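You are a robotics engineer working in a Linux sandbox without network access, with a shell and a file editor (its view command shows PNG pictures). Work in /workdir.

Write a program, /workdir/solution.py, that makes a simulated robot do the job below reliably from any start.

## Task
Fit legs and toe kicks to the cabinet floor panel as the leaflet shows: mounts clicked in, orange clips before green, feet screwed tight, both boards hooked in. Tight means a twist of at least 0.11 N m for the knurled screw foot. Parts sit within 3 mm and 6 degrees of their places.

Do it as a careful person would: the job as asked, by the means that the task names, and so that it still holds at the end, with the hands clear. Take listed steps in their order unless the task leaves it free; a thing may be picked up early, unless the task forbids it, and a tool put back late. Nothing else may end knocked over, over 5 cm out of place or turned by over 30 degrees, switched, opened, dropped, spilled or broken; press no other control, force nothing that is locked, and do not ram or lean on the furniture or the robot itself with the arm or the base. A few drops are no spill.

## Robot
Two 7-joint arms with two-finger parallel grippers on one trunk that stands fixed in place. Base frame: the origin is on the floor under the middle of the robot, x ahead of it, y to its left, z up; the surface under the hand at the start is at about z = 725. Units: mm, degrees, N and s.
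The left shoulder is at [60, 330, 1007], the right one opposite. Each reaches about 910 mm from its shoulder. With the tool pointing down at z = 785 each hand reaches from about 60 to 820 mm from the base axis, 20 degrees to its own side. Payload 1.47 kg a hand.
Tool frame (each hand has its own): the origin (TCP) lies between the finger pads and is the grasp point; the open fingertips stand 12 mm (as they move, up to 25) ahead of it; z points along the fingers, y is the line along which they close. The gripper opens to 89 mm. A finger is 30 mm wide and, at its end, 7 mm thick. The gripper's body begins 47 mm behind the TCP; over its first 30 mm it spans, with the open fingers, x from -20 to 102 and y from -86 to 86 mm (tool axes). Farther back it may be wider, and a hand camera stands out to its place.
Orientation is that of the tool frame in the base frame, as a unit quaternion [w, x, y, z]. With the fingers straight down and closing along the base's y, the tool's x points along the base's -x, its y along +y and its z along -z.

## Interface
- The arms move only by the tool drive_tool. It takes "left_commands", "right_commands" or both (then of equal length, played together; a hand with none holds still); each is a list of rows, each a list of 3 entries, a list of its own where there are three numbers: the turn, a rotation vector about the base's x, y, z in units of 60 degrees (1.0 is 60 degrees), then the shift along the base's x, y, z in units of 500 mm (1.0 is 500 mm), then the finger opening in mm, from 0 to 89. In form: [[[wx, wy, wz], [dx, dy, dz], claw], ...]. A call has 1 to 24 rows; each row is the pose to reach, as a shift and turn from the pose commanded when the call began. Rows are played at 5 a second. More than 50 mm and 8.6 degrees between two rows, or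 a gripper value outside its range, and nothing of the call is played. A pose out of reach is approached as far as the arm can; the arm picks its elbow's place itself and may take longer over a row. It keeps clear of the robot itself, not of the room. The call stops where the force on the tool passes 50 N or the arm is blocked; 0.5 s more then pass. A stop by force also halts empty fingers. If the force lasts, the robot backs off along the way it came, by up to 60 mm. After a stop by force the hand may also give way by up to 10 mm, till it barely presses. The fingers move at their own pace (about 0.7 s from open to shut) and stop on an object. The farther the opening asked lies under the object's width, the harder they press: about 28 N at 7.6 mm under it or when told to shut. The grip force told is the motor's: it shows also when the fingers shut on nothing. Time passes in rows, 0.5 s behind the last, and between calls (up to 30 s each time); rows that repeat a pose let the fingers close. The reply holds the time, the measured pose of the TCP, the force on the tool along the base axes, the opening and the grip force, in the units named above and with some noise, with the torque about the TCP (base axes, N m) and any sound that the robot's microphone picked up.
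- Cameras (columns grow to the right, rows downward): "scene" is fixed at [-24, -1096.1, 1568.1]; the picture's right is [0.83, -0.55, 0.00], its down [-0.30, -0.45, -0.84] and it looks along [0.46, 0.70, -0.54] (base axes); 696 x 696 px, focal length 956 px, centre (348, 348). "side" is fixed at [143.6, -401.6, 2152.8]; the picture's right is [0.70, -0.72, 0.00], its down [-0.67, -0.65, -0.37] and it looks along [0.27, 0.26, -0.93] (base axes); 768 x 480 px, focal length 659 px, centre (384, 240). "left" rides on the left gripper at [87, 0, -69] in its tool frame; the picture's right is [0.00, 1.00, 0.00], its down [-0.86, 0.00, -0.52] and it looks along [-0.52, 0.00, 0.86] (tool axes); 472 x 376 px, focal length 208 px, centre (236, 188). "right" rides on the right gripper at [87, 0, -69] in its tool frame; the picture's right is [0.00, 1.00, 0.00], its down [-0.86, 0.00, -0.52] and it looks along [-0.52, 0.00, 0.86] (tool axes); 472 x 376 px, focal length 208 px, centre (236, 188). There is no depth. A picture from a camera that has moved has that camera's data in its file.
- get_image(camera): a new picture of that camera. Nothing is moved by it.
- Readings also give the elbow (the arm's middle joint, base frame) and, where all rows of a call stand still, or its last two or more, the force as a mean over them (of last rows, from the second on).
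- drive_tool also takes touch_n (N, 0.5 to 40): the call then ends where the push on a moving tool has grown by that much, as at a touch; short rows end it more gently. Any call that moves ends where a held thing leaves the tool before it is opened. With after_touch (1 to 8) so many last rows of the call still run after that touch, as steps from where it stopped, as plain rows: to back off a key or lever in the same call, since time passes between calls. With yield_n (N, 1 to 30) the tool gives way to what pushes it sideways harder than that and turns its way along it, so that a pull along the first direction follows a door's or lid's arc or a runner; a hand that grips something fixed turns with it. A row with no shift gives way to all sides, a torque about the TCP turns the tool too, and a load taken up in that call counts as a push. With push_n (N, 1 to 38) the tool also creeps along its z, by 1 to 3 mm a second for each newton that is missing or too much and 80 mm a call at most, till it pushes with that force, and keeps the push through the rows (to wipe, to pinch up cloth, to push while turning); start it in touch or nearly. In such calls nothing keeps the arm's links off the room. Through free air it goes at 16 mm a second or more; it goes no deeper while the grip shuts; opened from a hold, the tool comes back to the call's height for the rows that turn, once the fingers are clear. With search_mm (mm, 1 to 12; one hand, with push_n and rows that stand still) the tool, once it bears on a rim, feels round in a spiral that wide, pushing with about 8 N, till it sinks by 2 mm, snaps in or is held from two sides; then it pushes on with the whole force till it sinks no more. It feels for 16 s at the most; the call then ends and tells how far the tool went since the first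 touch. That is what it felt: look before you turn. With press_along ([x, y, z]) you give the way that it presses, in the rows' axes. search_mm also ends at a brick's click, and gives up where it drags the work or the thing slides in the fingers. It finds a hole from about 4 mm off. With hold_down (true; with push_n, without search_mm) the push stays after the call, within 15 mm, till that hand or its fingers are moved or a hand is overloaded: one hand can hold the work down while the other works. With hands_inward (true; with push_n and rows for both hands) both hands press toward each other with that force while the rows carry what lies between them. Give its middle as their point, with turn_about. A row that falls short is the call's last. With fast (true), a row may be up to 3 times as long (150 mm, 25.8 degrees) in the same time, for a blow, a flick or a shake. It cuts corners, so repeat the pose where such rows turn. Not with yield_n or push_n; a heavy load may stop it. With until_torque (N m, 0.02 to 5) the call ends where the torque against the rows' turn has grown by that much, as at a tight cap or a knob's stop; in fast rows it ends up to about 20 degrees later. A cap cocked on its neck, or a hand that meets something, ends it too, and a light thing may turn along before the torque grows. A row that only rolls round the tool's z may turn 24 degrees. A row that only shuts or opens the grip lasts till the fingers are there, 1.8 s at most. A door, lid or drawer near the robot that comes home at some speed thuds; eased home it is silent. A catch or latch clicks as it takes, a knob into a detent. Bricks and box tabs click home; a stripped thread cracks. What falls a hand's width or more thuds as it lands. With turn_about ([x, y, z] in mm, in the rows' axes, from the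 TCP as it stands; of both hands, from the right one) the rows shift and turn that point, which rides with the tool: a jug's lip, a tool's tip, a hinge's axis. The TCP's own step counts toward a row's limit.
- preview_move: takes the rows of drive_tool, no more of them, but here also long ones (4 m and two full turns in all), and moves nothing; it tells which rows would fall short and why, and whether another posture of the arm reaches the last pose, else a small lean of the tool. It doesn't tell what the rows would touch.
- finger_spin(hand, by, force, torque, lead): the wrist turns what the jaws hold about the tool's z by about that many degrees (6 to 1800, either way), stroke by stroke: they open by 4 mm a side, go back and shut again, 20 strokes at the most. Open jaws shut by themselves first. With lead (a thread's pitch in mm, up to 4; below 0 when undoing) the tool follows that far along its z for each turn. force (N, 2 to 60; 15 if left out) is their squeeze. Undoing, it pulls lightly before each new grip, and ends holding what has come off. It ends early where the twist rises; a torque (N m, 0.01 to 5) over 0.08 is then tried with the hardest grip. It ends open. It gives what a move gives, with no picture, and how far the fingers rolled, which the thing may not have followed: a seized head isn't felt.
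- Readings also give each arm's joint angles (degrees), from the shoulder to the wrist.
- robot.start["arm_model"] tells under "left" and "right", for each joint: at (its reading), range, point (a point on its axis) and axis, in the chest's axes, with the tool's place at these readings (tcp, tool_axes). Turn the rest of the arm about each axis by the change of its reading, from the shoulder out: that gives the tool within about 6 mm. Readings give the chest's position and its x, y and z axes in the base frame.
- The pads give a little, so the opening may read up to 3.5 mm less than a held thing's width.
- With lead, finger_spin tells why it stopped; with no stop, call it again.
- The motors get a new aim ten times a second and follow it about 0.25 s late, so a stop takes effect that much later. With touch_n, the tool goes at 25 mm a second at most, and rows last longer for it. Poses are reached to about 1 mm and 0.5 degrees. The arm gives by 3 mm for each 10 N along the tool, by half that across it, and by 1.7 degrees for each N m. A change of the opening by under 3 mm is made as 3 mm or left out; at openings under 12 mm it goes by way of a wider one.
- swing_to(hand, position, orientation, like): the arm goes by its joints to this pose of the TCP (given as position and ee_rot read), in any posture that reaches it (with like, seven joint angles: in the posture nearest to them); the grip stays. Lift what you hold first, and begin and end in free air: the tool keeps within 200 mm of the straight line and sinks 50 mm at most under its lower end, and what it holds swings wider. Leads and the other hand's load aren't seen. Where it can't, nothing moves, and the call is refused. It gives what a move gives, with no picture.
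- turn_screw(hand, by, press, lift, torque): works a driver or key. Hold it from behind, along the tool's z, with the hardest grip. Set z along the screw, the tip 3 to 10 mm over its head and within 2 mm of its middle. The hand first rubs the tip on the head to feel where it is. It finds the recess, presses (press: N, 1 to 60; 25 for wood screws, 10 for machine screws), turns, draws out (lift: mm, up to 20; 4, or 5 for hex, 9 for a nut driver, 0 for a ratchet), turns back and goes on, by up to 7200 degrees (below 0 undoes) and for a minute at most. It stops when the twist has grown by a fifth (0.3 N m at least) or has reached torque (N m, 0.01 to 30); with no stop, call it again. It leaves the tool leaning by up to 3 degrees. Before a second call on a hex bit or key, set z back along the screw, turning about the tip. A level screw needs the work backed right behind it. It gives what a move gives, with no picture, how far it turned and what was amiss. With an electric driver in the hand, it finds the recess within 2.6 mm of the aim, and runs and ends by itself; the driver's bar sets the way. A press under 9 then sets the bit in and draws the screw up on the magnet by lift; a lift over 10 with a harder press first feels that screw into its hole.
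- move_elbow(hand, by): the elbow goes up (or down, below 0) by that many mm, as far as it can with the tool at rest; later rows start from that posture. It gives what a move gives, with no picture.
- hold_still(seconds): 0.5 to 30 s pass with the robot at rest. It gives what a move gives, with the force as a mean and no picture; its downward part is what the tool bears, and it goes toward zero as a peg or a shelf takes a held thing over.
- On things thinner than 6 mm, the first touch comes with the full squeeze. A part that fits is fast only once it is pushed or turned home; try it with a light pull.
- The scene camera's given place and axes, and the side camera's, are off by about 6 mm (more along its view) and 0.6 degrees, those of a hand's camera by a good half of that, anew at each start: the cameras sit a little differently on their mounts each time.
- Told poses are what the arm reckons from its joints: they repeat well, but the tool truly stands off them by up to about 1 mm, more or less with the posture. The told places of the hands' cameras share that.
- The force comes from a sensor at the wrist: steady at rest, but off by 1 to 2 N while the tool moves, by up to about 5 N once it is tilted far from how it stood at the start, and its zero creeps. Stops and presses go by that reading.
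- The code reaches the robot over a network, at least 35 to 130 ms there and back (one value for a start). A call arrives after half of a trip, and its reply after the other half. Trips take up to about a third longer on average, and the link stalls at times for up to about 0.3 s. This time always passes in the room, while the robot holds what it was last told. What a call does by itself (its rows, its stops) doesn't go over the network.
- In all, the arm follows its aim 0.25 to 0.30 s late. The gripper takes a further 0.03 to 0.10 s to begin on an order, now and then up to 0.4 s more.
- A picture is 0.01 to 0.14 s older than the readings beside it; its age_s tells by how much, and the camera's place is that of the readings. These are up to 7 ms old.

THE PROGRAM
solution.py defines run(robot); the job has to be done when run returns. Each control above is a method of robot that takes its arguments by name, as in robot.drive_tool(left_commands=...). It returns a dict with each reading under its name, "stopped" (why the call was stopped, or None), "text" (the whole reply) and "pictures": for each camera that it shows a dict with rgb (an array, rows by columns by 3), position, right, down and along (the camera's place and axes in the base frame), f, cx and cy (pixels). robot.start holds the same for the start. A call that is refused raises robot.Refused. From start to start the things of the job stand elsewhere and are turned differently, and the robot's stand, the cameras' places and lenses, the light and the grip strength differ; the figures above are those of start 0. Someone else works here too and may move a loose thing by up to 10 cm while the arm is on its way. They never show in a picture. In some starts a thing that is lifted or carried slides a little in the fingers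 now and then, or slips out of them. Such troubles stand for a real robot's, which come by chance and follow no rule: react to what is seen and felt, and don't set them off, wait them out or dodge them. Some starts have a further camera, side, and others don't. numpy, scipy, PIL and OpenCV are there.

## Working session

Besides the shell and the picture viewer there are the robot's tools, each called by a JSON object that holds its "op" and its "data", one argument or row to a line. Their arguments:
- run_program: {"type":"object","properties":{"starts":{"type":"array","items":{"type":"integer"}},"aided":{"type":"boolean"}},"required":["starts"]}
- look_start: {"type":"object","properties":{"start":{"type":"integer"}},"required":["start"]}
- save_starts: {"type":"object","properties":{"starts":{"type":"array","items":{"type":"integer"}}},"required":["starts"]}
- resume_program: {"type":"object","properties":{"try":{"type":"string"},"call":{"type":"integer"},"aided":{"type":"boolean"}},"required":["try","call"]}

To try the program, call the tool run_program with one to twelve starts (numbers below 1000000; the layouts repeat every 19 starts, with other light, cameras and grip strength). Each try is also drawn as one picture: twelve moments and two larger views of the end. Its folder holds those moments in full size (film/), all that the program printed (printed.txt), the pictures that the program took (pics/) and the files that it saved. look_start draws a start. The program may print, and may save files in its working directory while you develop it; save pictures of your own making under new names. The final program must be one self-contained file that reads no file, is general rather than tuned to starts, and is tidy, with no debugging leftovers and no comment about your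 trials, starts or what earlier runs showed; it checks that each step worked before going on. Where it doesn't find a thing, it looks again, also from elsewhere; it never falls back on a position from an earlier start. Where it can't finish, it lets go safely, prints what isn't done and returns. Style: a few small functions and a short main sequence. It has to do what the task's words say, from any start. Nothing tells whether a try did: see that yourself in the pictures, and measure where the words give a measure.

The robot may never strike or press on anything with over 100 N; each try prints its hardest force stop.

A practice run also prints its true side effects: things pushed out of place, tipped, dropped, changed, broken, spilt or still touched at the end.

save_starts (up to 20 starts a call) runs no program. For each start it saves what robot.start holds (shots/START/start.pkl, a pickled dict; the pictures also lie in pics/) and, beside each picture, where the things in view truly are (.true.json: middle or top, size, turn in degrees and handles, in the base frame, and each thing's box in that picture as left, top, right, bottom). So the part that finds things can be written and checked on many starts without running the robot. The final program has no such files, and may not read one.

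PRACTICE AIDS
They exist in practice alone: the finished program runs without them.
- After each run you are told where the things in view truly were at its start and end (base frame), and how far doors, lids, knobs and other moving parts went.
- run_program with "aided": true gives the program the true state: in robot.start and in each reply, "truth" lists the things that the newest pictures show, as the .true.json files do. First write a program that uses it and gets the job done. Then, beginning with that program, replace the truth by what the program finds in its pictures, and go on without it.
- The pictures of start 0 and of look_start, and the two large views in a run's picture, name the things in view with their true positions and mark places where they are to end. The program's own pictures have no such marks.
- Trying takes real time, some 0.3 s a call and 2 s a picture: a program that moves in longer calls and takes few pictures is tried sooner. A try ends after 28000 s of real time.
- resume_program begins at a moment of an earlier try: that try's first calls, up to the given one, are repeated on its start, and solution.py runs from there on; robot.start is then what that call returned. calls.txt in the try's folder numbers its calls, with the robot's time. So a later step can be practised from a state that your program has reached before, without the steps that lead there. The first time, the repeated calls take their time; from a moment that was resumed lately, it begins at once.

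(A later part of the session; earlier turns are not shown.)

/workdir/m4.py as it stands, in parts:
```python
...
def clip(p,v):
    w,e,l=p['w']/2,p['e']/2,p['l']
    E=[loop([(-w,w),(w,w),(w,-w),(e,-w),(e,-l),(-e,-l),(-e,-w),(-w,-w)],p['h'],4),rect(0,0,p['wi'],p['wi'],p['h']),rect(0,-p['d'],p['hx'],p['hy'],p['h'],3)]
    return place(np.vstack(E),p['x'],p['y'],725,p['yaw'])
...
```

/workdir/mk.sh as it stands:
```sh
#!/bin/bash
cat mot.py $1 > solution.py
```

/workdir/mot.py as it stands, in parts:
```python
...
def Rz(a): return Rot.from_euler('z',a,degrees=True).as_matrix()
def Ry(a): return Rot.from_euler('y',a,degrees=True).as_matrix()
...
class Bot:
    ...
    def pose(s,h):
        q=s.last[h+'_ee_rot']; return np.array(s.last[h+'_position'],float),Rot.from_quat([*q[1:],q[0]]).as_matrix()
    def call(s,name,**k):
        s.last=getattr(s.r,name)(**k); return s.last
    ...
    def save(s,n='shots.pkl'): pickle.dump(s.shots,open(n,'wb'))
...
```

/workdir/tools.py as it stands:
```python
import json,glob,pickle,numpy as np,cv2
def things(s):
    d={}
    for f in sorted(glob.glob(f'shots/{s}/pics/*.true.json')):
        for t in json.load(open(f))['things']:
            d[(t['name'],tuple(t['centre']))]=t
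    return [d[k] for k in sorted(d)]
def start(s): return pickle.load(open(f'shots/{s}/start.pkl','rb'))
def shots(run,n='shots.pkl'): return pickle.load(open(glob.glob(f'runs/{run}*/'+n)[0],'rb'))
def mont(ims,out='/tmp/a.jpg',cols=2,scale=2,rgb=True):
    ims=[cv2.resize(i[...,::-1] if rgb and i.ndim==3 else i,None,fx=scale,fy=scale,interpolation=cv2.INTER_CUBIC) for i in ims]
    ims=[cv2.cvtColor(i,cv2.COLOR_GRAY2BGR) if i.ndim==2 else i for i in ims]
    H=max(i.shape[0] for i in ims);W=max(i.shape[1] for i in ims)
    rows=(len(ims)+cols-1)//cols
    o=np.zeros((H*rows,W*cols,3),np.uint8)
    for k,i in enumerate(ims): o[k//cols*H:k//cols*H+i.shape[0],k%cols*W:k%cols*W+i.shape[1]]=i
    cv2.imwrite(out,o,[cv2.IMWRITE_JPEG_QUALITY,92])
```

View /tmp/a.jpg

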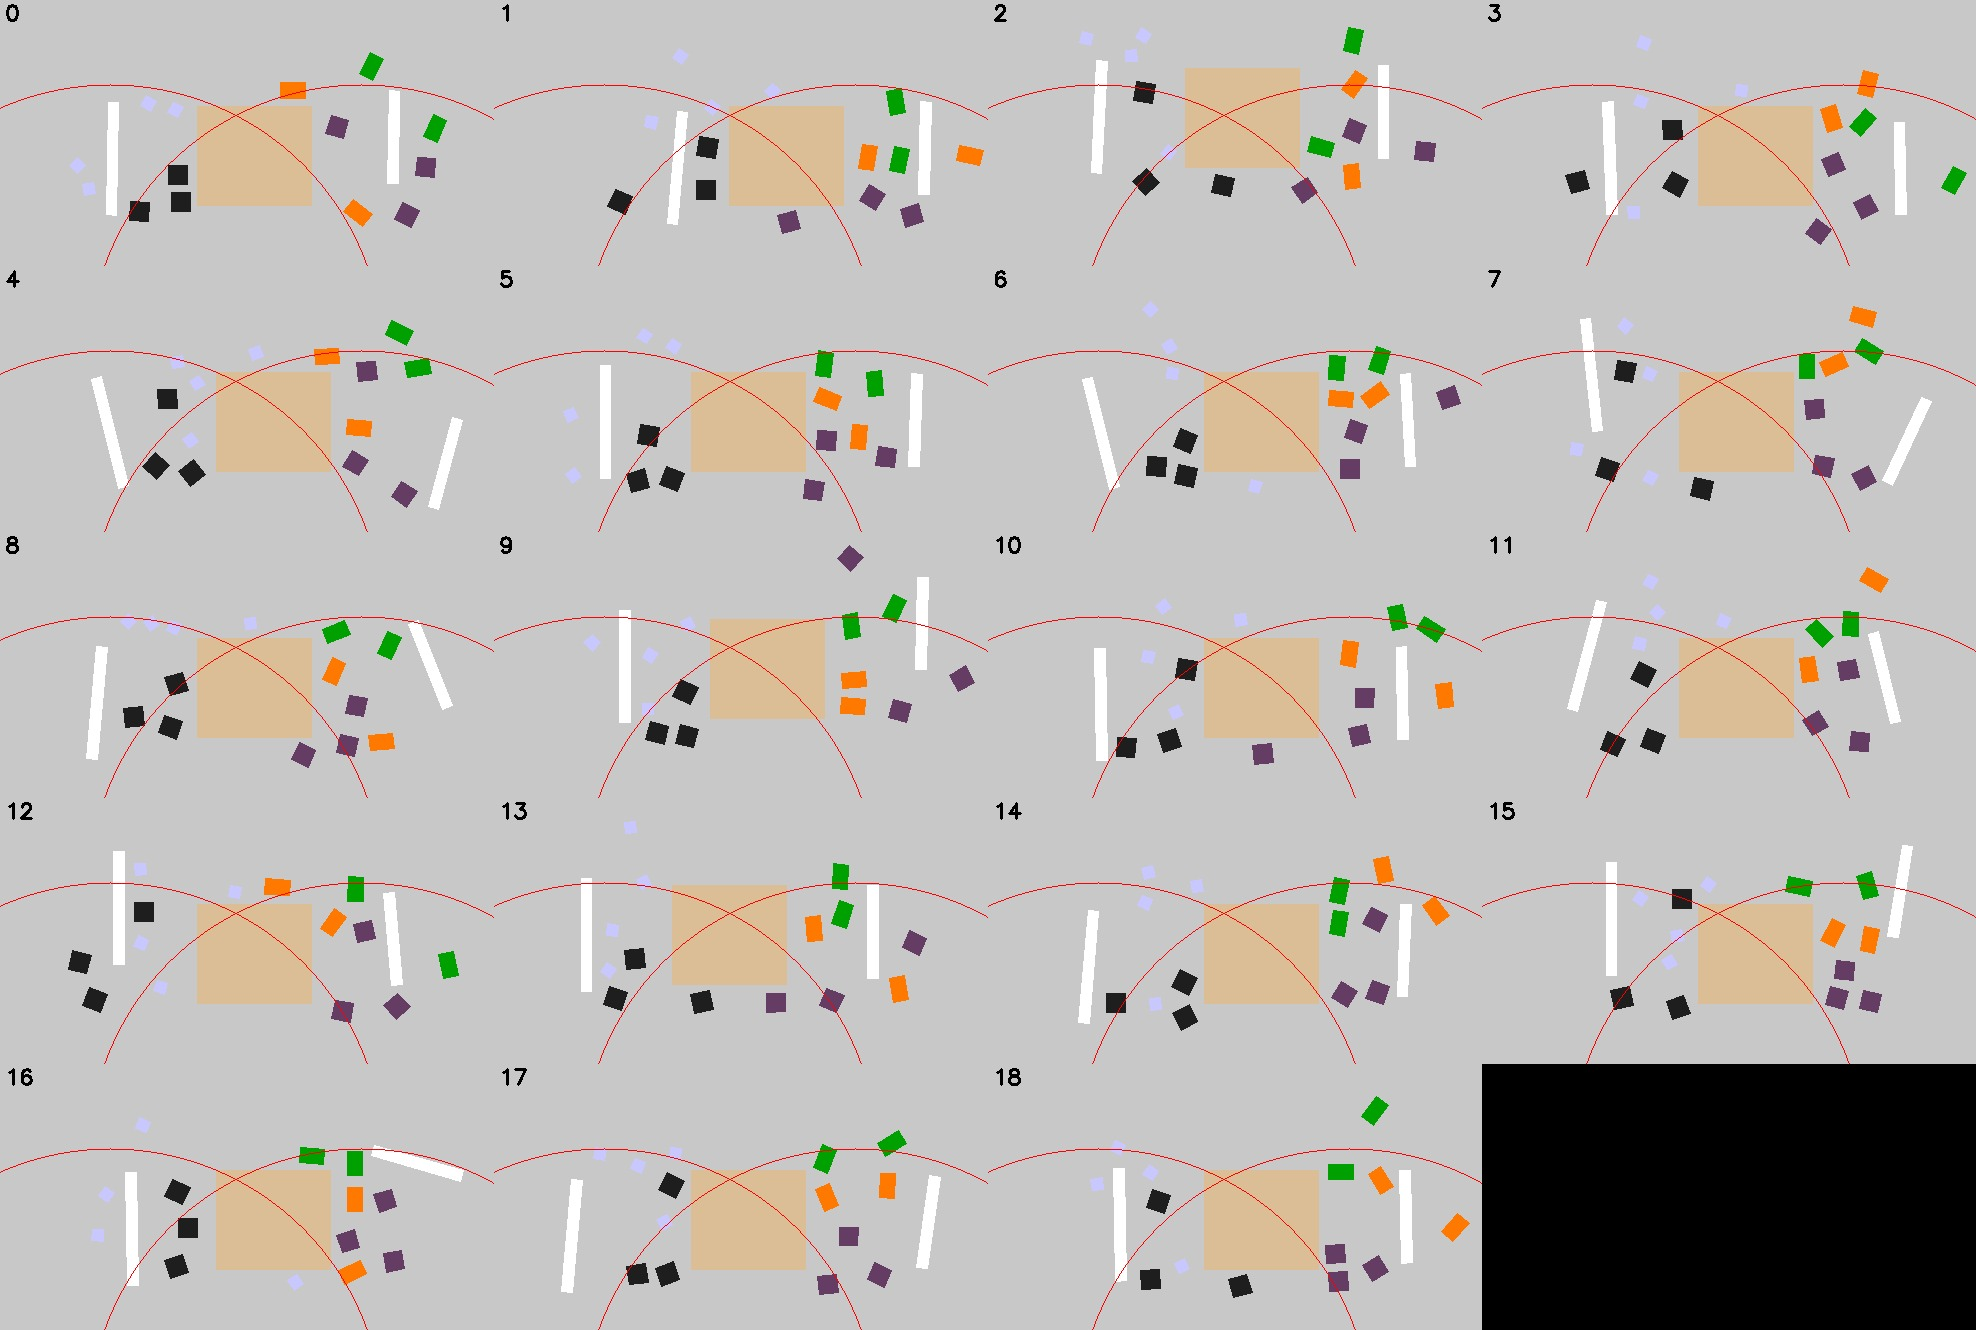

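```bash
cd /workdir && cat > e6.py <<'E'
def ori(psi,tilt): return Rz(psi)@Ry(-tilt)@np.diag([1.,-1,-1])
SH={'left':np.array([60,330,1007.]),'right':np.array([60,-330,1007.])}
def ang(b,h):
    p,R=b.pose(h); psi=np.degrees(np.arctan2(R[0,1],-R[1,1]))
    mid=-20 if h=='left' else 20
    psi=(psi-mid+180)%360-180+mid
    return p,psi,np.degrees(np.arctan2(R[2,0],-R[2,2]))
def go2(b,T,fast=False):
    k=2.9 if fast else 1
    S={h:ang(b,h) for h in T}
    n=int(max(max(np.linalg.norm(np.array(T[h][0])-S[h][0])/48/k,np.hypot(T[h][1]-S[h][1],T[h][2]-S[h][2])/8.3/k) for h in T))+1
    for i0 in range(0,n,24):
        kw={}
        for h in T:
            f=i0/n;p0=S[h][0]+(np.array(T[h][0])-S[h][0])*f;R0=ori(S[h][1]+(T[h][1]-S[h][1])*f,S[h][2]+(T[h][2]-S[h][2])*f)
            rows=[]
            for i in range(i0+1,min(n,i0+24)+1):
                f=i/n;p=S[h][0]+(np.array(T[h][0])-S[h][0])*f;R=ori(S[h][1]+(T[h][1]-S[h][1])*f,S[h][2]+(T[h][2]-S[h][2])*f)
                rows.append([list(Rot.from_matrix(R@R0.T).as_rotvec(degrees=True)/60),list((p-p0)/500),89.])
            kw[h+'_commands']=rows
        t0=b.last['time_s']
        try: b.call('drive_tool',**kw,**({'fast':True} if fast else {}))
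        except Exception as e: print('refused',e);return
    for h in T: print(h,'rows',n,'dt',round(b.last['time_s']-t0,2),'err',(b.pose(h)[0]-T[h][0]).round(1),np.round(ang(b,h)[1:],1),T[h][1:],b.last[h+'_joint angles'],b.last['stopped'])
def run(robot):
    b=Bot(robot);t0=time.time()
    tr={}
    def shot(h,tag):
        r=b.shot(h,tag);b.shots[-1]['read']={k:v for k,v in b.last.items() if k not in('pictures','truth','arm_model')};b.shots[-1]['truth']=r.get('truth')
        for t in r.get('truth') or []: tr[(t['name'],tuple(t['centre']))]=t
    for c,p in robot.start['pictures'].items(): b.shots.append(dict(tag='start',cam=c,pic=p,read={k:v for k,v in robot.start.items() if k!='pictures'}))
    for t in robot.start['truth']: tr[(t['name'],tuple(t['centre']))]=t
    go2(b,{'left':((520,330,1020),-90,15),'right':((520,-330,1020),90,15)})
    for i,(l,r) in enumerate([((570,340),(570,-500)),((780,320),(780,-470)),((760,70),(760,-240)),((560,70),(560,-240))]):
        go2(b,{'left':((*l,990),0,40),'right':((*r,990),0,40)})
        shot('left','survey');shot('right','survey')
    shot('scene','survey')
    go2(b,{'left':((560,60,900),60,20),'right':((560,-450,1000),0,20)},True);shot('left','cal')
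    go2(b,{'left':((520,-30,900),-140,10)},True);shot('left','cal')
    go2(b,{'left':((560,350,1000),0,20),'right':((560,-450,1000),0,20)},True)
    go2(b,{'right':((560,-180,900),-60,20)},True);shot('right','cal')
    go2(b,{'right':((520,-110,900),140,10)},True);shot('right','cal')
    go2(b,{'right':((560,-400,1000),0,20)},True)
    T=sorted(tr.values(),key=lambda t:(t['name'],t['centre']))
    def pick(n,k): 
        c=[t for t in T if n in t['name']];return c[k%len(c)]
    for a,c in [(pick('mount',1),pick('foot',1)),(pick('cabinet leg',3),pick('green',1)),(pick('long',0),pick('short',0)),(pick('cabinet leg',0),pick('orange',0))]:
        G={}
        for h,t in(('left',a),('right',c)):
            d=np.array(t['centre'][:2])-SH[h][:2];az=np.degrees(np.arctan2(d[1],d[0]));r=np.linalg.norm(d)
            tilt=np.clip((r-680)*.3,0,45);z=930 if 'toe' in t['name'] else 880
            back=max(0,r-780)+tilt*.5
            G[h]=((*(np.array(t['centre'][:2])-d/r*back),z),az,tilt)
        if abs(G['left'][0][1]-G['right'][0][1])<260: continue
        go2(b,G);shot('left',a['name']);shot('right',c['name'])
    b.save();pickle.dump(T,open('truth.pkl','wb'));print('real',time.time()-t0,'sim',b.last['time_s'],'t0',t0)
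E
./mk.sh e6.py
```

```text
(no output)
```

{"op": "run_program", "data": {
  "starts": [1,2,6,9],
  "aided": true
}}

```text
start 1: the program ran to its end; ended at 40 s after 36 calls; force stops 0; side effects: none; picture: runs/010_start1/film.png
truly, at the start (base frame, mm): square cabinet leg middle [717.0, 46.0, 772.0], turned -131.0 degrees; square cabinet leg middle [678.0, 206.0, 772.0], turned -11.0 degrees; square cabinet leg middle [851.0, 129.0, 772.0], turned 54.0 degrees; square cabinet leg middle [760.0, -113.0, 772.0], turned -42.0 degrees; orange kick clip middle [585.0, -365.0, 732.0], turned -99.0 degrees; orange kick clip middle [591.0, -632.0, 732.0], turned 167.0 degrees; green kick clip middle [731.0, -438.0, 732.0], turned 100.0 degrees; green kick clip middle [579.0, -447.0, 732.0], turned 77.0 degrees; long toe kick middle [559.0, 137.0, 775.0], turned -5.0 degrees; short toe kick middle [610.0, -514.0, 779.0], turned -1.0 degrees; black leg mount middle [499.0, 63.0, 740.0], turned -90.0 degrees; knurled screw foot middle [480.0, -376.0, 743.0], turned 58.0 degrees; black leg mount middle [612.0, 58.0, 740.0], turned -97.0 degrees; knurled screw foot middle [433.0, -480.0, 743.0], turned 107.0 degrees; black leg mount middle [469.0, 288.0, 740.0], turned -23.0 degrees; knurled screw foot middle [416.0, -156.0, 743.0], turned -76.0 degrees
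truly, at the end (base frame, mm): square cabinet leg middle [717.0, 46.0, 772.0], turned -131.0 degrees; square cabinet leg middle [678.0, 206.0, 772.0], turned -11.0 degrees; square cabinet leg middle [851.0, 129.0, 772.0], turned 54.0 degrees; square cabinet leg middle [760.0, -113.0, 772.0], turned -42.0 degrees; orange kick clip middle [585.0, -365.0, 732.0], turned -99.0 degrees; orange kick clip middle [591.0, -632.0, 732.0], turned 167.0 degrees; green kick clip middle [731.0, -438.0, 732.0], turned 100.0 degrees; green kick clip middle [579.0, -447.0, 732.0], turned 77.0 degrees; long toe kick middle [559.0, 137.0, 775.0], turned -5.0 degrees; short toe kick middle [610.0, -514.0, 779.0], turned -1.0 degrees; black leg mount middle [499.0, 63.0, 740.0], turned -90.0 degrees; knurled screw foot middle [480.0, -376.0, 743.0], turned 58.0 degrees; black leg mount middle [612.0, 58.0, 740.0], turned -97.0 degrees; knurled screw foot middle [433.0, -480.0, 743.0], turned 107.0 degrees; black leg mount middle [469.0, 288.0, 740.0], turned -23.0 degrees; knurled screw foot middle [416.0, -156.0, 743.0], turned -76.0 degrees
  1.  -0.8] [ 0.  40.1] (0, 40) [58.2, 39.9, -60.6, 96.7, 55.2, 28.0, -25.3] None
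left rows 5 dt 2.5 err [ 0.6 -1.  -1. ] [ 0.  39.9] (0, 40) [51.2, -0.3, -20.6, 126.3, -48.1, 26.2, 69.4] None
right rows 5 dt 2.5 err [ 0.3 -0.5  0.3] [-0.1 40.1] (0, 40) [124.5, 30.5, -111.0, 140.2, 55.0, 18.4, -27.1] None
left rows 3 dt 1.7 err [-0.3 -0.4  1. ] [60.  20.1] (60, 20) [52.6, 24.8, -20.1, 98.4, -13.6, 60.4, 101.2] None
right rows 3 dt 1.7 err [-0.1 -0.3  0.1] [ 0.  19.8] (0, 20) [97.7, 12.8, -116.4, 123.2, 24.7, 45.8, -32.0] None
left rows 9 dt 2.6 err [-0.7 -0.1 -1. ] [-140.4   10.1] (-140, 10) [20.3, 28.4, 17.7, 91.5, 1.7, 63.8, -104.9] None
left rows 6 dt 2.6 err [ 0.3 -1.4  1.3] [ 0.6 19.8] (0, 20) [-3.3, -8.6, 0.9, 127.3, 1.3, 41.5, -2.7] None
right rows 6 dt 2.6 err [ 0.4 -0.2 -0.3] [ 0.  19.8] (0, 20) [97.5, 12.7, -116.1, 123.2, 24.6, 45.6, -31.9] None
right rows 3 dt 2.0 err [-0.1 -0.7  1. ] [-60.2  20. ] (-60, 20) [93.4, 52.0, -84.6, 113.3, 38.6, 59.1, 55.0] None
right rows 9 dt 3.2 err [-0.1  0.8 -1. ] [140.1  10.2] (140, 10) [63.2, 21.0, -46.2, 107.9, 26.2, 65.4, -134.6] None
right rows 6 dt 2.6 err [ 0.3  0.8 -0.3] [-0.1 19.8] (0, 20) [42.9, -11.8, -49.5, 126.3, -9.4, 42.0, -1.4] None
left rows 7 dt 2.9 err [ 0.4 -0.2 -0.2] [-31.4   0.1] (np.float64(-31.307986045607354), np.float64(0.0)) [15.0, 14.6, 17.4, 114.5, -5.5, 51.7, 3.9] None
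right rows 7 dt 2.9 err [ 0.7 -0.3  0.2] [-21.4   0.3] (np.float64(-21.90726761904378), np.float64(0.0)) [34.4, -10.4, -55.8, 138.7, -11.4, 47.5, 8.2] None
left rows 7 dt 2.8 err [-1.2  0.9  0.1] [-14.4  40.5] (np.float64(-14.25759307508241), np.float64(40.841540593094614)) [9.9, 41.9, 4.4, 90.3, -9.7, 7.5, 6.9] None
right rows 7 dt 2.8 err [-0.2 -0.5  0.3] [-9.5 -0.2] (np.float64(-9.143553622629632), np.float64(0.0)) [9.2, 53.5, -35.3, 58.5, 28.6, 75.8, -11.9] None
left rows 6 dt 2.7 err [ 0.9  1.6 -0.5] [-20.9   0.4] (np.float64(-21.1451519230966), np.float64(0.0)) [9.5, 14.3, 12.5, 105.8, -3.6, 59.9, 2.6] None
right rows 6 dt 2.7 err [-0.4  0.6 -0.2] [-18.6  -0.2] (np.float64(-18.497430564253214), np.float64(0.0)) [18.2, 30.4, -46.4, 92.0, 23.5, 67.9, -14.7] None
left rows 4 dt 2.3 err [ 0.1 -0.6 -0.3] [-11.5  -0.2] (np.float64(-11.34558634590419), np.float64(0.0)) [6.1, 36.4, 7.3, 80.7, -5.0, 63.5, 2.8] None
right rows 4 dt 2.3 err [-0.4 -1.1 -0.2] [-3.7  0.1] (np.float64(-3.8140748342903543), np.float64(0.0)) [35.9, 21.5, -43.9, 111.1, 18.6, 54.5, -13.3] None
real 58.33542466163635 sim 39.4 t0 1798293766.1023798

start 2: the program ran to its end; ended at 40 s after 36 calls; force stops 0; side effects: none; picture: runs/010_start2/film.png
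truly, at the start (base frame, mm): square cabinet leg middle [599.0, 144.0, 772.0], turned 141.0 degrees; square cabinet leg middle [906.0, 211.0, 772.0], turned 147.0 degrees; square cabinet leg middle [853.0, 243.0, 772.0], turned 4.0 degrees; square cabinet leg middle [899.0, 360.0, 772.0], turned 74.0 degrees; orange kick clip middle [778.0, -345.0, 732.0], turned -126.0 degrees; orange kick clip middle [536.0, -338.0, 732.0], turned -84.0 degrees; green kick clip middle [613.0, -256.0, 732.0], turned -16.0 degrees; green kick clip middle [893.0, -341.0, 732.0], turned 78.0 degrees; long toe kick middle [692.0, 327.0, 779.0], turned 177.0 degrees; short toe kick middle [705.0, -421.0, 779.0], turned 0.0 degrees; black leg mount middle [757.0, 208.0, 740.0], turned 171.0 degrees; knurled screw foot middle [499.0, -213.0, 743.0], turned 124.0 degrees; black leg mount middle [521.0, 204.0, 740.0], turned -48.0 degrees; knurled screw foot middle [601.0, -530.0, 743.0], turned -97.0 degrees; black leg mount middle [512.0, 1.0, 740.0], turned -12.0 degrees; knurled screw foot middle [655.0, -344.0, 743.0], turned -22.0 degrees
truly, at the end (base frame, mm): square cabinet leg middle [599.0, 144.0, 772.0], turned 141.0 degrees; square cabinet leg middle [906.0, 211.0, 772.0], turned 147.0 degrees; square cabinet leg middle [853.0, 243.0, 772.0], turned 4.0 degrees; square cabinet leg middle [899.0, 360.0, 772.0], turned 74.0 degrees; orange kick clip middle [778.0, -345.0, 732.0], turned -126.0 degrees; orange kick clip middle [536.0, -338.0, 732.0], turned -84.0 degrees; green kick clip middle [613.0, -256.0, 732.0], turned -16.0 degrees; green kick clip middle [893.0, -341.0, 732.0], turned 78.0 degrees; long toe kick middle [692.0, 327.0, 779.0], turned 177.0 degrees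; short toe kick middle [705.0, -421.0, 779.0], turned 0.0 degrees; black leg mount middle [757.0, 208.0, 740.0], turned 171.0 degrees; knurled screw foot middle [499.0, -213.0, 743.0], turned 124.0 degrees; black leg mount middle [521.0, 204.0, 740.0], turned -48.0 degrees; knurled screw foot middle [601.0, -530.0, 743.0], turned -97.0 degrees; black leg mount middle [512.0, 1.0, 740.0], turned -12.0 degrees; knurled screw foot middle [655.0, -344.0, 743.0], turned -22.0 degrees
 6 dt 2.7 err [-0.2 -0.6 -0.1] [-0.  39.8] (0, 40) [58.1, 39.8, -60.8, 96.6, 54.7, 28.5, -25.3] None
left rows 5 dt 2.8 err [ 0.1 -0.1  0.4] [ 0.  39.9] (0, 40) [127.3, 6.5, -98.3, 127.9, -36.6, 21.8, 61.6] None
right rows 5 dt 2.8 err [ 0.8  1.  -1.3] [ 0.1 40.1] (0, 40) [124.2, 30.3, -110.4, 140.1, 55.2, 18.1, -27.5] None
left rows 3 dt 2.6 err [-0.7 -0.5 -0.9] [59.9 20. ] (60, 20) [81.1, 36.4, -56.3, 99.1, 11.1, 59.3, 84.9] None
right rows 3 dt 2.6 err [0.7 0.8 0.7] [ 0.2 20.1] (0, 20) [98.4, 12.9, -116.9, 123.4, 24.7, 45.3, -32.2] None
left rows 9 dt 3.2 err [-0.3 -0.1 -0.5] [-140.1   10. ] (-140, 10) [42.3, 27.9, -9.5, 90.7, 15.3, 65.7, -113.2] None
left rows 6 dt 2.7 err [0.4 0.1 0. ] [ 0.1 20. ] (0, 20) [26.6, -9.8, -28.1, 127.6, -5.8, 41.1, 1.8] None
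right rows 6 dt 2.7 err [-1.1 -1.1 -0.6] [-0.2 20.1] (0, 20) [98.3, 13.2, -117.1, 123.8, 25.1, 45.3, -32.3] None
right rows 3 dt 1.4 err [-0.8  0.7 -1.4] [-60.1  19.9] (-60, 20) [93.1, 51.8, -83.9, 113.1, 38.2, 59.2, 55.3] None
right rows 9 dt 2.7 err [ 1.1 -0.5  1.7] [140.2   9.7] (140, 10) [62.9, 20.4, -45.7, 108.0, 25.1, 65.1, -134.0] None
right rows 6 dt 1.9 err [ 0.4 -0.3  0.4] [-0.4 20.2] (0, 20) [42.7, -12.1, -49.4, 126.6, -9.8, 41.7, -1.1] None
left rows 5 dt 2.3 err [-0.1  0.5 -0.1] [-15.1   0. ] (np.float64(-15.28666344909778), np.float64(0.0)) [34.0, 8.0, -19.3, 122.9, 3.7, 49.5, -2.6] None
right rows 5 dt 2.3 err [-0.3  1.1 -0.3] [-20.    0.2] (np.float64(-20.28863585261224), np.float64(0.0)) [19.1, 34.2, -48.3, 97.4, 28.7, 61.3, -18.5] None
left rows 7 dt 3.0 err [-0.  -1.8  1. ] [-8.2 45. ] (np.float64(-8.006804227373017), np.float64(45.0)) [14.5, 42.0, -4.9, 92.6, 23.1, 0.6, -19.1] None
right rows 7 dt 3.0 err [-0.4 -2.1 -0.7] [-0.6 44.9] (np.float64(-0.7565629580397437), np.float64(45.0)) [18.0, 44.8, -18.9, 88.2, 57.8, 6.8, -45.0] None
left rows 6 dt 2.8 err [ 0.6  0.8 -0.8] [-0.3  0.1] (np.float64(-0.27197159421297656), np.float64(0.0)) [16.0, 36.1, -22.8, 75.5, 13.7, 71.1, -7.6] None
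right rows 6 dt 2.8 err [ 0.1 -0.2  0.4] [-8.3 -0.1] (np.float64(-8.030587422504285), np.float64(0.0)) [16.3, 45.7, -41.3, 66.4, 28.7, 77.8, -13.6] None
left rows 5 dt 2.5 err [0.1 0.5 0.2] [-19.  -0.] (np.float64(-19.038708954157613), np.float64(0.0)) [32.4, 24.7, -15.5, 99.9, 7.6, 56.4, -4.9] None
right rows 5 dt 2.5 err [ 0.8  1.4 -0.2] [-0.8 -0.1] (np.float64(-0.9628636256362129), np.float64(0.0)) [48.8, 11.9, -51.1, 122.8, 11.5, 50.3, -8.4] None
real 57.53913640975952 sim 39.3 t0 1798293766.6645339

start 6: the program ran to its end; ended at 37 s after 33 calls; force stops 0; side effects: none; picture: runs/010_start6/film.png
truly, at the start (base frame, mm): square cabinet leg middle [717.0, 134.0, 772.0], turned 85.0 degrees; square cabinet leg middle [420.0, -83.0, 772.0], turned -17.0 degrees; square cabinet leg middle [885.0, 192.0, 772.0], turned -43.0 degrees; square cabinet leg middle [788.0, 142.0, 772.0], turned -152.0 degrees; orange kick clip middle [660.0, -398.0, 732.0], turned -144.0 degrees; orange kick clip middle [650.0, -309.0, 732.0], turned -5.0 degrees; green kick clip middle [732.0, -298.0, 732.0], turned -93.0 degrees; green kick clip middle [752.0, -411.0, 732.0], turned 71.0 degrees; long toe kick middle [560.0, 323.0, 779.0], turned -166.0 degrees; short toe kick middle [594.0, -485.0, 779.0], turned 3.0 degrees; black leg mount middle [447.0, 99.0, 740.0], turned -102.0 degrees; knurled screw foot middle [465.0, -332.0, 743.0], turned -90.0 degrees; black leg mount middle [473.0, 177.0, 740.0], turned -4.0 degrees; knurled screw foot middle [653.0, -592.0, 743.0], turned 20.0 degrees; black leg mount middle [540.0, 100.0, 740.0], turned 158.0 degrees; knurled screw foot middle [565.0, -348.0, 743.0], turned -109.0 degrees
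truly, at the end (base frame, mm): square cabinet leg middle [717.0, 134.0, 772.0], turned 85.0 degrees; square cabinet leg middle [420.0, -83.0, 772.0], turned -17.0 degrees; square cabinet leg middle [885.0, 192.0, 772.0], turned -43.0 degrees; square cabinet leg middle [788.0, 142.0, 772.0], turned -152.0 degrees; orange kick clip middle [660.0, -398.0, 732.0], turned -144.0 degrees; orange kick clip middle [650.0, -309.0, 732.0], turned -5.0 degrees; green kick clip middle [732.0, -298.0, 732.0], turned -93.0 degrees; green kick clip middle [752.0, -411.0, 732.0], turned 71.0 degrees; long toe kick middle [560.0, 323.0, 779.0], turned -166.0 degrees; short toe kick middle [594.0, -485.0, 779.0], turned 3.0 degrees; black leg mount middle [447.0, 99.0, 740.0], turned -102.0 degrees; knurled screw foot middle [465.0, -332.0, 743.0], turned -90.0 degrees; black leg mount middle [473.0, 177.0, 740.0], turned -4.0 degrees; knurled screw foot middle [653.0, -592.0, 743.0], turned 20.0 degrees; black leg mount middle [540.0, 100.0, 740.0], turned 158.0 degrees; knurled screw foot middle [565.0, -348.0, 743.0], turned -109.0 degrees
 40.1] (0, 40) [15.0, 26.2, -15.7, 97.1, 14.9, 17.8, -9.1] None
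right rows 5 dt 2.6 err [ 0.1 -0.1  0.6] [ 0. 40.] (0, 40) [16.6, 33.7, -36.0, 88.6, 51.9, 30.8, -45.9] None
left rows 6 dt 2.8 err [0.3 1.  0.6] [-0.1 40.1] (0, 40) [47.0, 35.6, -31.5, 85.9, 2.3, 25.6, 24.6] None
right rows 6 dt 2.8 err [ 1.  -1.1 -0.8] [ 0.1 40. ] (0, 40) [49.6, 32.6, -47.9, 98.3, 39.3, 22.1, -16.9] None
left rows 5 dt 2.8 err [ 0.6 -0.6 -0.2] [-0.1 39.9] (0, 40) [94.7, -0.8, -64.0, 126.3, -48.9, 26.5, 69.6] None
right rows 5 dt 2.8 err [ 0.4  1.2 -0.6] [ 0. 40.] (0, 40) [134.4, 22.5, -119.8, 142.6, 35.9, 12.0, -13.3] None
left rows 3 dt 2.4 err [-0.6  1.   0.8] [59.9 20. ] (60, 20) [77.7, 33.6, -51.6, 99.0, 6.6, 59.4, 87.5] None
right rows 3 dt 2.4 err [-0.1  3.3  0.3] [-0.3 20.1] (0, 20) [119.9, 8.5, -136.1, 124.6, 16.1, 42.9, -25.3] None
left rows 9 dt 2.5 err [ 0.1  0.9 -0.9] [-140.1   10.2] (-140, 10) [39.0, 27.4, -5.6, 91.3, 13.7, 64.9, -112.4] None
left rows 6 dt 2.7 err [ 0.5 -3.6 -0.2] [ 0.  19.7] (0, 20) [18.9, -9.1, -20.2, 127.4, -3.9, 41.4, 0.8] None
right rows 6 dt 2.7 err [-1.  -3.3  0.4] [-0.  19.9] (0, 20) [119.2, 7.9, -136.2, 123.9, 15.9, 43.5, -26.2] None
right rows 3 dt 1.5 err [-0.4  0.9 -0.9] [-59.8  19.8] (-60, 20) [92.0, 44.0, -79.7, 114.1, 29.4, 54.9, 60.9] None
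right rows 9 dt 2.7 err [ 0.7 -0.8  0.9] [140.2  10.1] (140, 10) [58.5, 19.2, -40.7, 108.0, 23.4, 64.7, -132.9] None
right rows 6 dt 2.8 err [-0.2  0.8  0.3] [-0.2 19.9] (0, 20) [39.8, -11.4, -46.4, 126.5, -8.6, 41.9, -1.9] None
left rows 5 dt 2.4 err [0.5 2.  0.9] [-20.3  -0. ] (np.float64(-20.32765506792446), np.float64(0.0)) [28.9, 1.0, -8.8, 131.0, 0.1, 48.0, -0.3] None
right rows 5 dt 2.4 err [ 0.6  0.6 -0.5] [-2.1 -0.1] (np.float64(-2.0413616051877077), np.float64(0.0)) [40.5, 17.6, -45.4, 115.9, 15.6, 52.7, -11.1] None
left rows 7 dt 3.1 err [-1.1 -1.  -0.3] [-9.4 45.2] (np.float64(-9.496105092974537), np.float64(45.0)) [14.7, 41.9, -3.6, 93.4, 20.5, -0.4, -16.8] None
right rows 7 dt 3.1 err [-0.3 -0.2 -0.4] [-6.7  5. ] (np.float64(-6.676206889047098), np.float64(5.017343777974543)) [12.6, 51.6, -34.4, 63.2, 29.0, 68.0, -13.0] None
left rows 6 dt 2.8 err [ 0.3  1.  -1.1] [-0.9 -0. ] (np.float64(-0.8020885128056375), np.float64(0.0)) [23.4, 8.6, -23.6, 113.8, 3.8, 58.4, -3.0] None
right rows 6 dt 2.8 err [ 0.2 -1.3  0.3] [-16.1   0.1] (np.float64(-16.186014113762482), np.float64(0.0)) [23.2, 24.8, -46.7, 99.1, 19.5, 64.5, -13.2] None
real 54.72838068008423 sim 37.2 t0 1798293767.2074215

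start 9: the program ran to its end; ended at 37 s after 36 calls; force stops 0; side effects: none; picture: runs/010_start9/film.png
truly, at the start (base frame, mm): square cabinet leg middle [708.0, 362.0, 772.0], turned -135.0 degrees; square cabinet leg middle [534.0, 214.0, 772.0], turned -2.0 degrees; square cabinet leg middle [757.0, 110.0, 772.0], turned -64.0 degrees; square cabinet leg middle [675.0, 209.0, 772.0], turned -32.0 degrees; orange kick clip middle [611.0, -327.0, 732.0], turned -176.0 degrees; orange kick clip middle [541.0, -325.0, 732.0], turned -4.0 degrees; green kick clip middle [753.0, -321.0, 732.0], turned -81.0 degrees; green kick clip middle [799.0, -435.0, 732.0], turned -115.0 degrees; long toe kick middle [646.0, 275.0, 779.0], turned -180.0 degrees; short toe kick middle [759.0, -506.0, 779.0], turned -1.0 degrees; black leg mount middle [462.0, 112.0, 740.0], turned 166.0 degrees; knurled screw foot middle [614.0, -612.0, 743.0], turned 120.0 degrees; black leg mount middle [471.0, 190.0, 740.0], turned 166.0 degrees; knurled screw foot middle [529.0, -449.0, 743.0], turned 74.0 degrees; black leg mount middle [578.0, 116.0, 740.0], turned -115.0 degrees; knurled screw foot middle [931.0, -318.0, 743.0], turned 47.0 degrees
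truly, at the end (base frame, mm): square cabinet leg middle [708.0, 362.0, 772.0], turned -135.0 degrees; square cabinet leg middle [534.0, 214.0, 772.0], turned -2.0 degrees; square cabinet leg middle [757.0, 110.0, 772.0], turned -64.0 degrees; square cabinet leg middle [675.0, 209.0, 772.0], turned -32.0 degrees; orange kick clip middle [611.0, -327.0, 732.0], turned -176.0 degrees; orange kick clip middle [541.0, -325.0, 732.0], turned -4.0 degrees; green kick clip middle [753.0, -321.0, 732.0], turned -81.0 degrees; green kick clip middle [799.0, -435.0, 732.0], turned -115.0 degrees; long toe kick middle [646.0, 275.0, 779.0], turned -180.0 degrees; short toe kick middle [759.0, -506.0, 779.0], turned -1.0 degrees; black leg mount middle [462.0, 112.0, 740.0], turned 166.0 degrees; knurled screw foot middle [614.0, -612.0, 743.0], turned 120.0 degrees; black leg mount middle [471.0, 190.0, 740.0], turned 166.0 degrees; knurled screw foot middle [529.0, -449.0, 743.0], turned 74.0 degrees; black leg mount middle [578.0, 116.0, 740.0], turned -115.0 degrees; knurled screw foot middle [931.0, -318.0, 743.0], turned 47.0 degrees
0. 40.] (0, 40) [39.7, 27.7, -35.4, 99.8, 23.8, 18.5, -6.8] None
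left rows 5 dt 2.8 err [ 0.3 -0.7 -0.3] [ 0.  39.9] (0, 40) [88.7, -0.7, -57.9, 126.3, -48.8, 26.7, 69.8] None
right rows 5 dt 2.8 err [0.7 0.3 0.2] [ 0.  39.7] (0, 40) [140.9, 19.4, -127.1, 143.4, 24.3, 10.7, -4.8] None
left rows 3 dt 1.4 err [-0.5 -0.7 -0.4] [60.3 20.4] (60, 20) [74.9, 32.3, -47.7, 98.6, 3.4, 59.3, 90.3] None
right rows 3 dt 1.4 err [-0.2  0.  -0.2] [ 0.5 20.3] (0, 20) [133.5, 6.7, -149.6, 124.5, 13.3, 42.4, -24.5] None
left rows 9 dt 2.6 err [0.1 0.8 0.8] [-140.6    9.7] (-140, 10) [37.0, 27.1, -3.0, 91.4, 11.9, 64.6, -111.7] None
left rows 6 dt 2.0 err [-0.2  1.3 -0.1] [ 0.3 19.9] (0, 20) [16.1, -9.2, -18.1, 127.7, -3.2, 41.1, 0.1] None
right rows 6 dt 2.0 err [ 0.7 -0.1 -0.3] [-0.2 19.9] (0, 20) [133.1, 6.4, -149.1, 124.0, 12.5, 42.9, -23.2] None
right rows 3 dt 1.3 err [-0.4 -1.7 -0.2] [-60.5  20. ] (-60, 20) [89.4, 36.3, -74.7, 114.8, 19.3, 51.9, 68.1] None
right rows 9 dt 2.5 err [0.8 0.7 0.2] [140.4   9.9] (140, 10) [54.3, 18.3, -35.6, 108.0, 21.2, 64.0, -131.4] None
right rows 6 dt 2.7 err [-1.1  1.6 -0.5] [ 0. 20.] (0, 20) [36.1, -11.0, -43.0, 126.9, -7.0, 41.4, -3.2] None
left rows 6 dt 1.8 err [-0.3 -0.2  0.2] [-18.8  -0.2] (np.float64(-18.810516652618517), np.float64(0.0)) [26.0, 0.1, -7.1, 132.2, -0.2, 47.9, 0.3] None
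right rows 6 dt 1.8 err [2.3 1.9 1.7] [-26.5  -0.2] (np.float64(-26.977243918480312), np.float64(0.0)) [4.1, 42.5, -43.9, 82.1, 30.7, 67.9, -17.5] None
left rows 7 dt 2.9 err [-0.7 -1.4  0.9] [-17.4  15.6] (np.float64(-17.51769969568224), np.float64(15.268807631181323)) [23.8, 44.6, -9.2, 71.9, 8.0, 48.5, -3.7] None
right rows 7 dt 2.9 err [-2.1 -2.4 -0.5] [-8.4 20.1] (np.float64(-8.086680021042154), np.float64(19.926639772939925)) [14.8, 49.6, -35.4, 73.2, 35.9, 46.7, -18.0] None
left rows 5 dt 2.6 err [ 0.9  0.9 -0.8] [-5.5 -0.1] (np.float64(-5.3618826396516805), np.float64(0.0)) [16.9, 25.5, -14.3, 90.1, 6.5, 65.4, -4.3] None
right rows 5 dt 2.6 err [-0.3  0.  -0.3] [-14.1  12. ] (np.float64(-14.132636007390122), np.float64(12.245069307949757)) [7.1, 48.8, -37.8, 63.1, 31.4, 64.9, -13.9] None
left rows 6 dt 2.7 err [ 0.   0.4 -0.4] [-13.6   0.1] (np.float64(-13.751475536844636), np.float64(0.0)) [24.2, 9.5, -10.7, 120.7, 2.1, 49.9, -1.4] None
right rows 6 dt 2.7 err [ 0.4 -0.1  0. ] [0.5 0. ] (np.float64(0.5955687726058444), np.float64(0.0)) [44.2, 11.6, -45.3, 121.9, 11.1, 50.4, -8.1] None
real 54.76489567756653 sim 36.6 t0 1798293765.2220576
```

```bash
cd /workdir; ls runs; tail -n1 runs/01*/printed.txt
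```

```text
002_start0
003_start0
004_start0
005_start0
006_start0
007_start0
008_start0
009_start0
010_start1
010_start2
010_start6
010_start9
==> runs/010_start1/printed.txt <==
real 58.33542466163635 sim 39.4 t0 1798293766.1023798

==> runs/010_start2/printed.txt <==
real 57.53913640975952 sim 39.3 t0 1798293766.6645339

==> runs/010_start6/printed.txt <==
real 54.72838068008423 sim 37.2 t0 1798293767.2074215

==> runs/010_start9/printed.txt <==
real 54.76489567756653 sim 36.6 t0 1798293765.2220576
```

```bash
cd /workdir && python3 -c "
from tools import *
S=shots('010_start2');print([(s['tag'],s['cam']) for s in S])
mont([s['pic']['rgb'] for s in S if s['cam'] in('left','right')][2:],'/tmp/a.jpg',cols=4,scale=1)
S=shots('010_start6')
mont([s['pic']['rgb'] for s in S if s['cam'] in('left','right')][2:],'/tmp/b.jpg',cols=4,scale=1)
"
```

```text
[('start', 'scene'), ('start', 'right'), ('start', 'left'), ('start', 'side'), ('survey', 'left'), ('survey', 'right'), ('survey', 'left'), ('survey', 'right'), ('survey', 'left'), ('survey', 'right'), ('survey', 'left'), ('survey', 'right'), ('survey', 'scene'), ('cal', 'left'), ('cal', 'left'), ('cal', 'right'), ('cal', 'right'), ('black leg mount', 'left'), ('knurled screw foot', 'right'), ('square cabinet leg', 'left'), ('green kick clip', 'right'), ('long toe kick', 'left'), ('short toe kick', 'right'), ('square cabinet leg', 'left'), ('orange kick clip', 'right')]
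```

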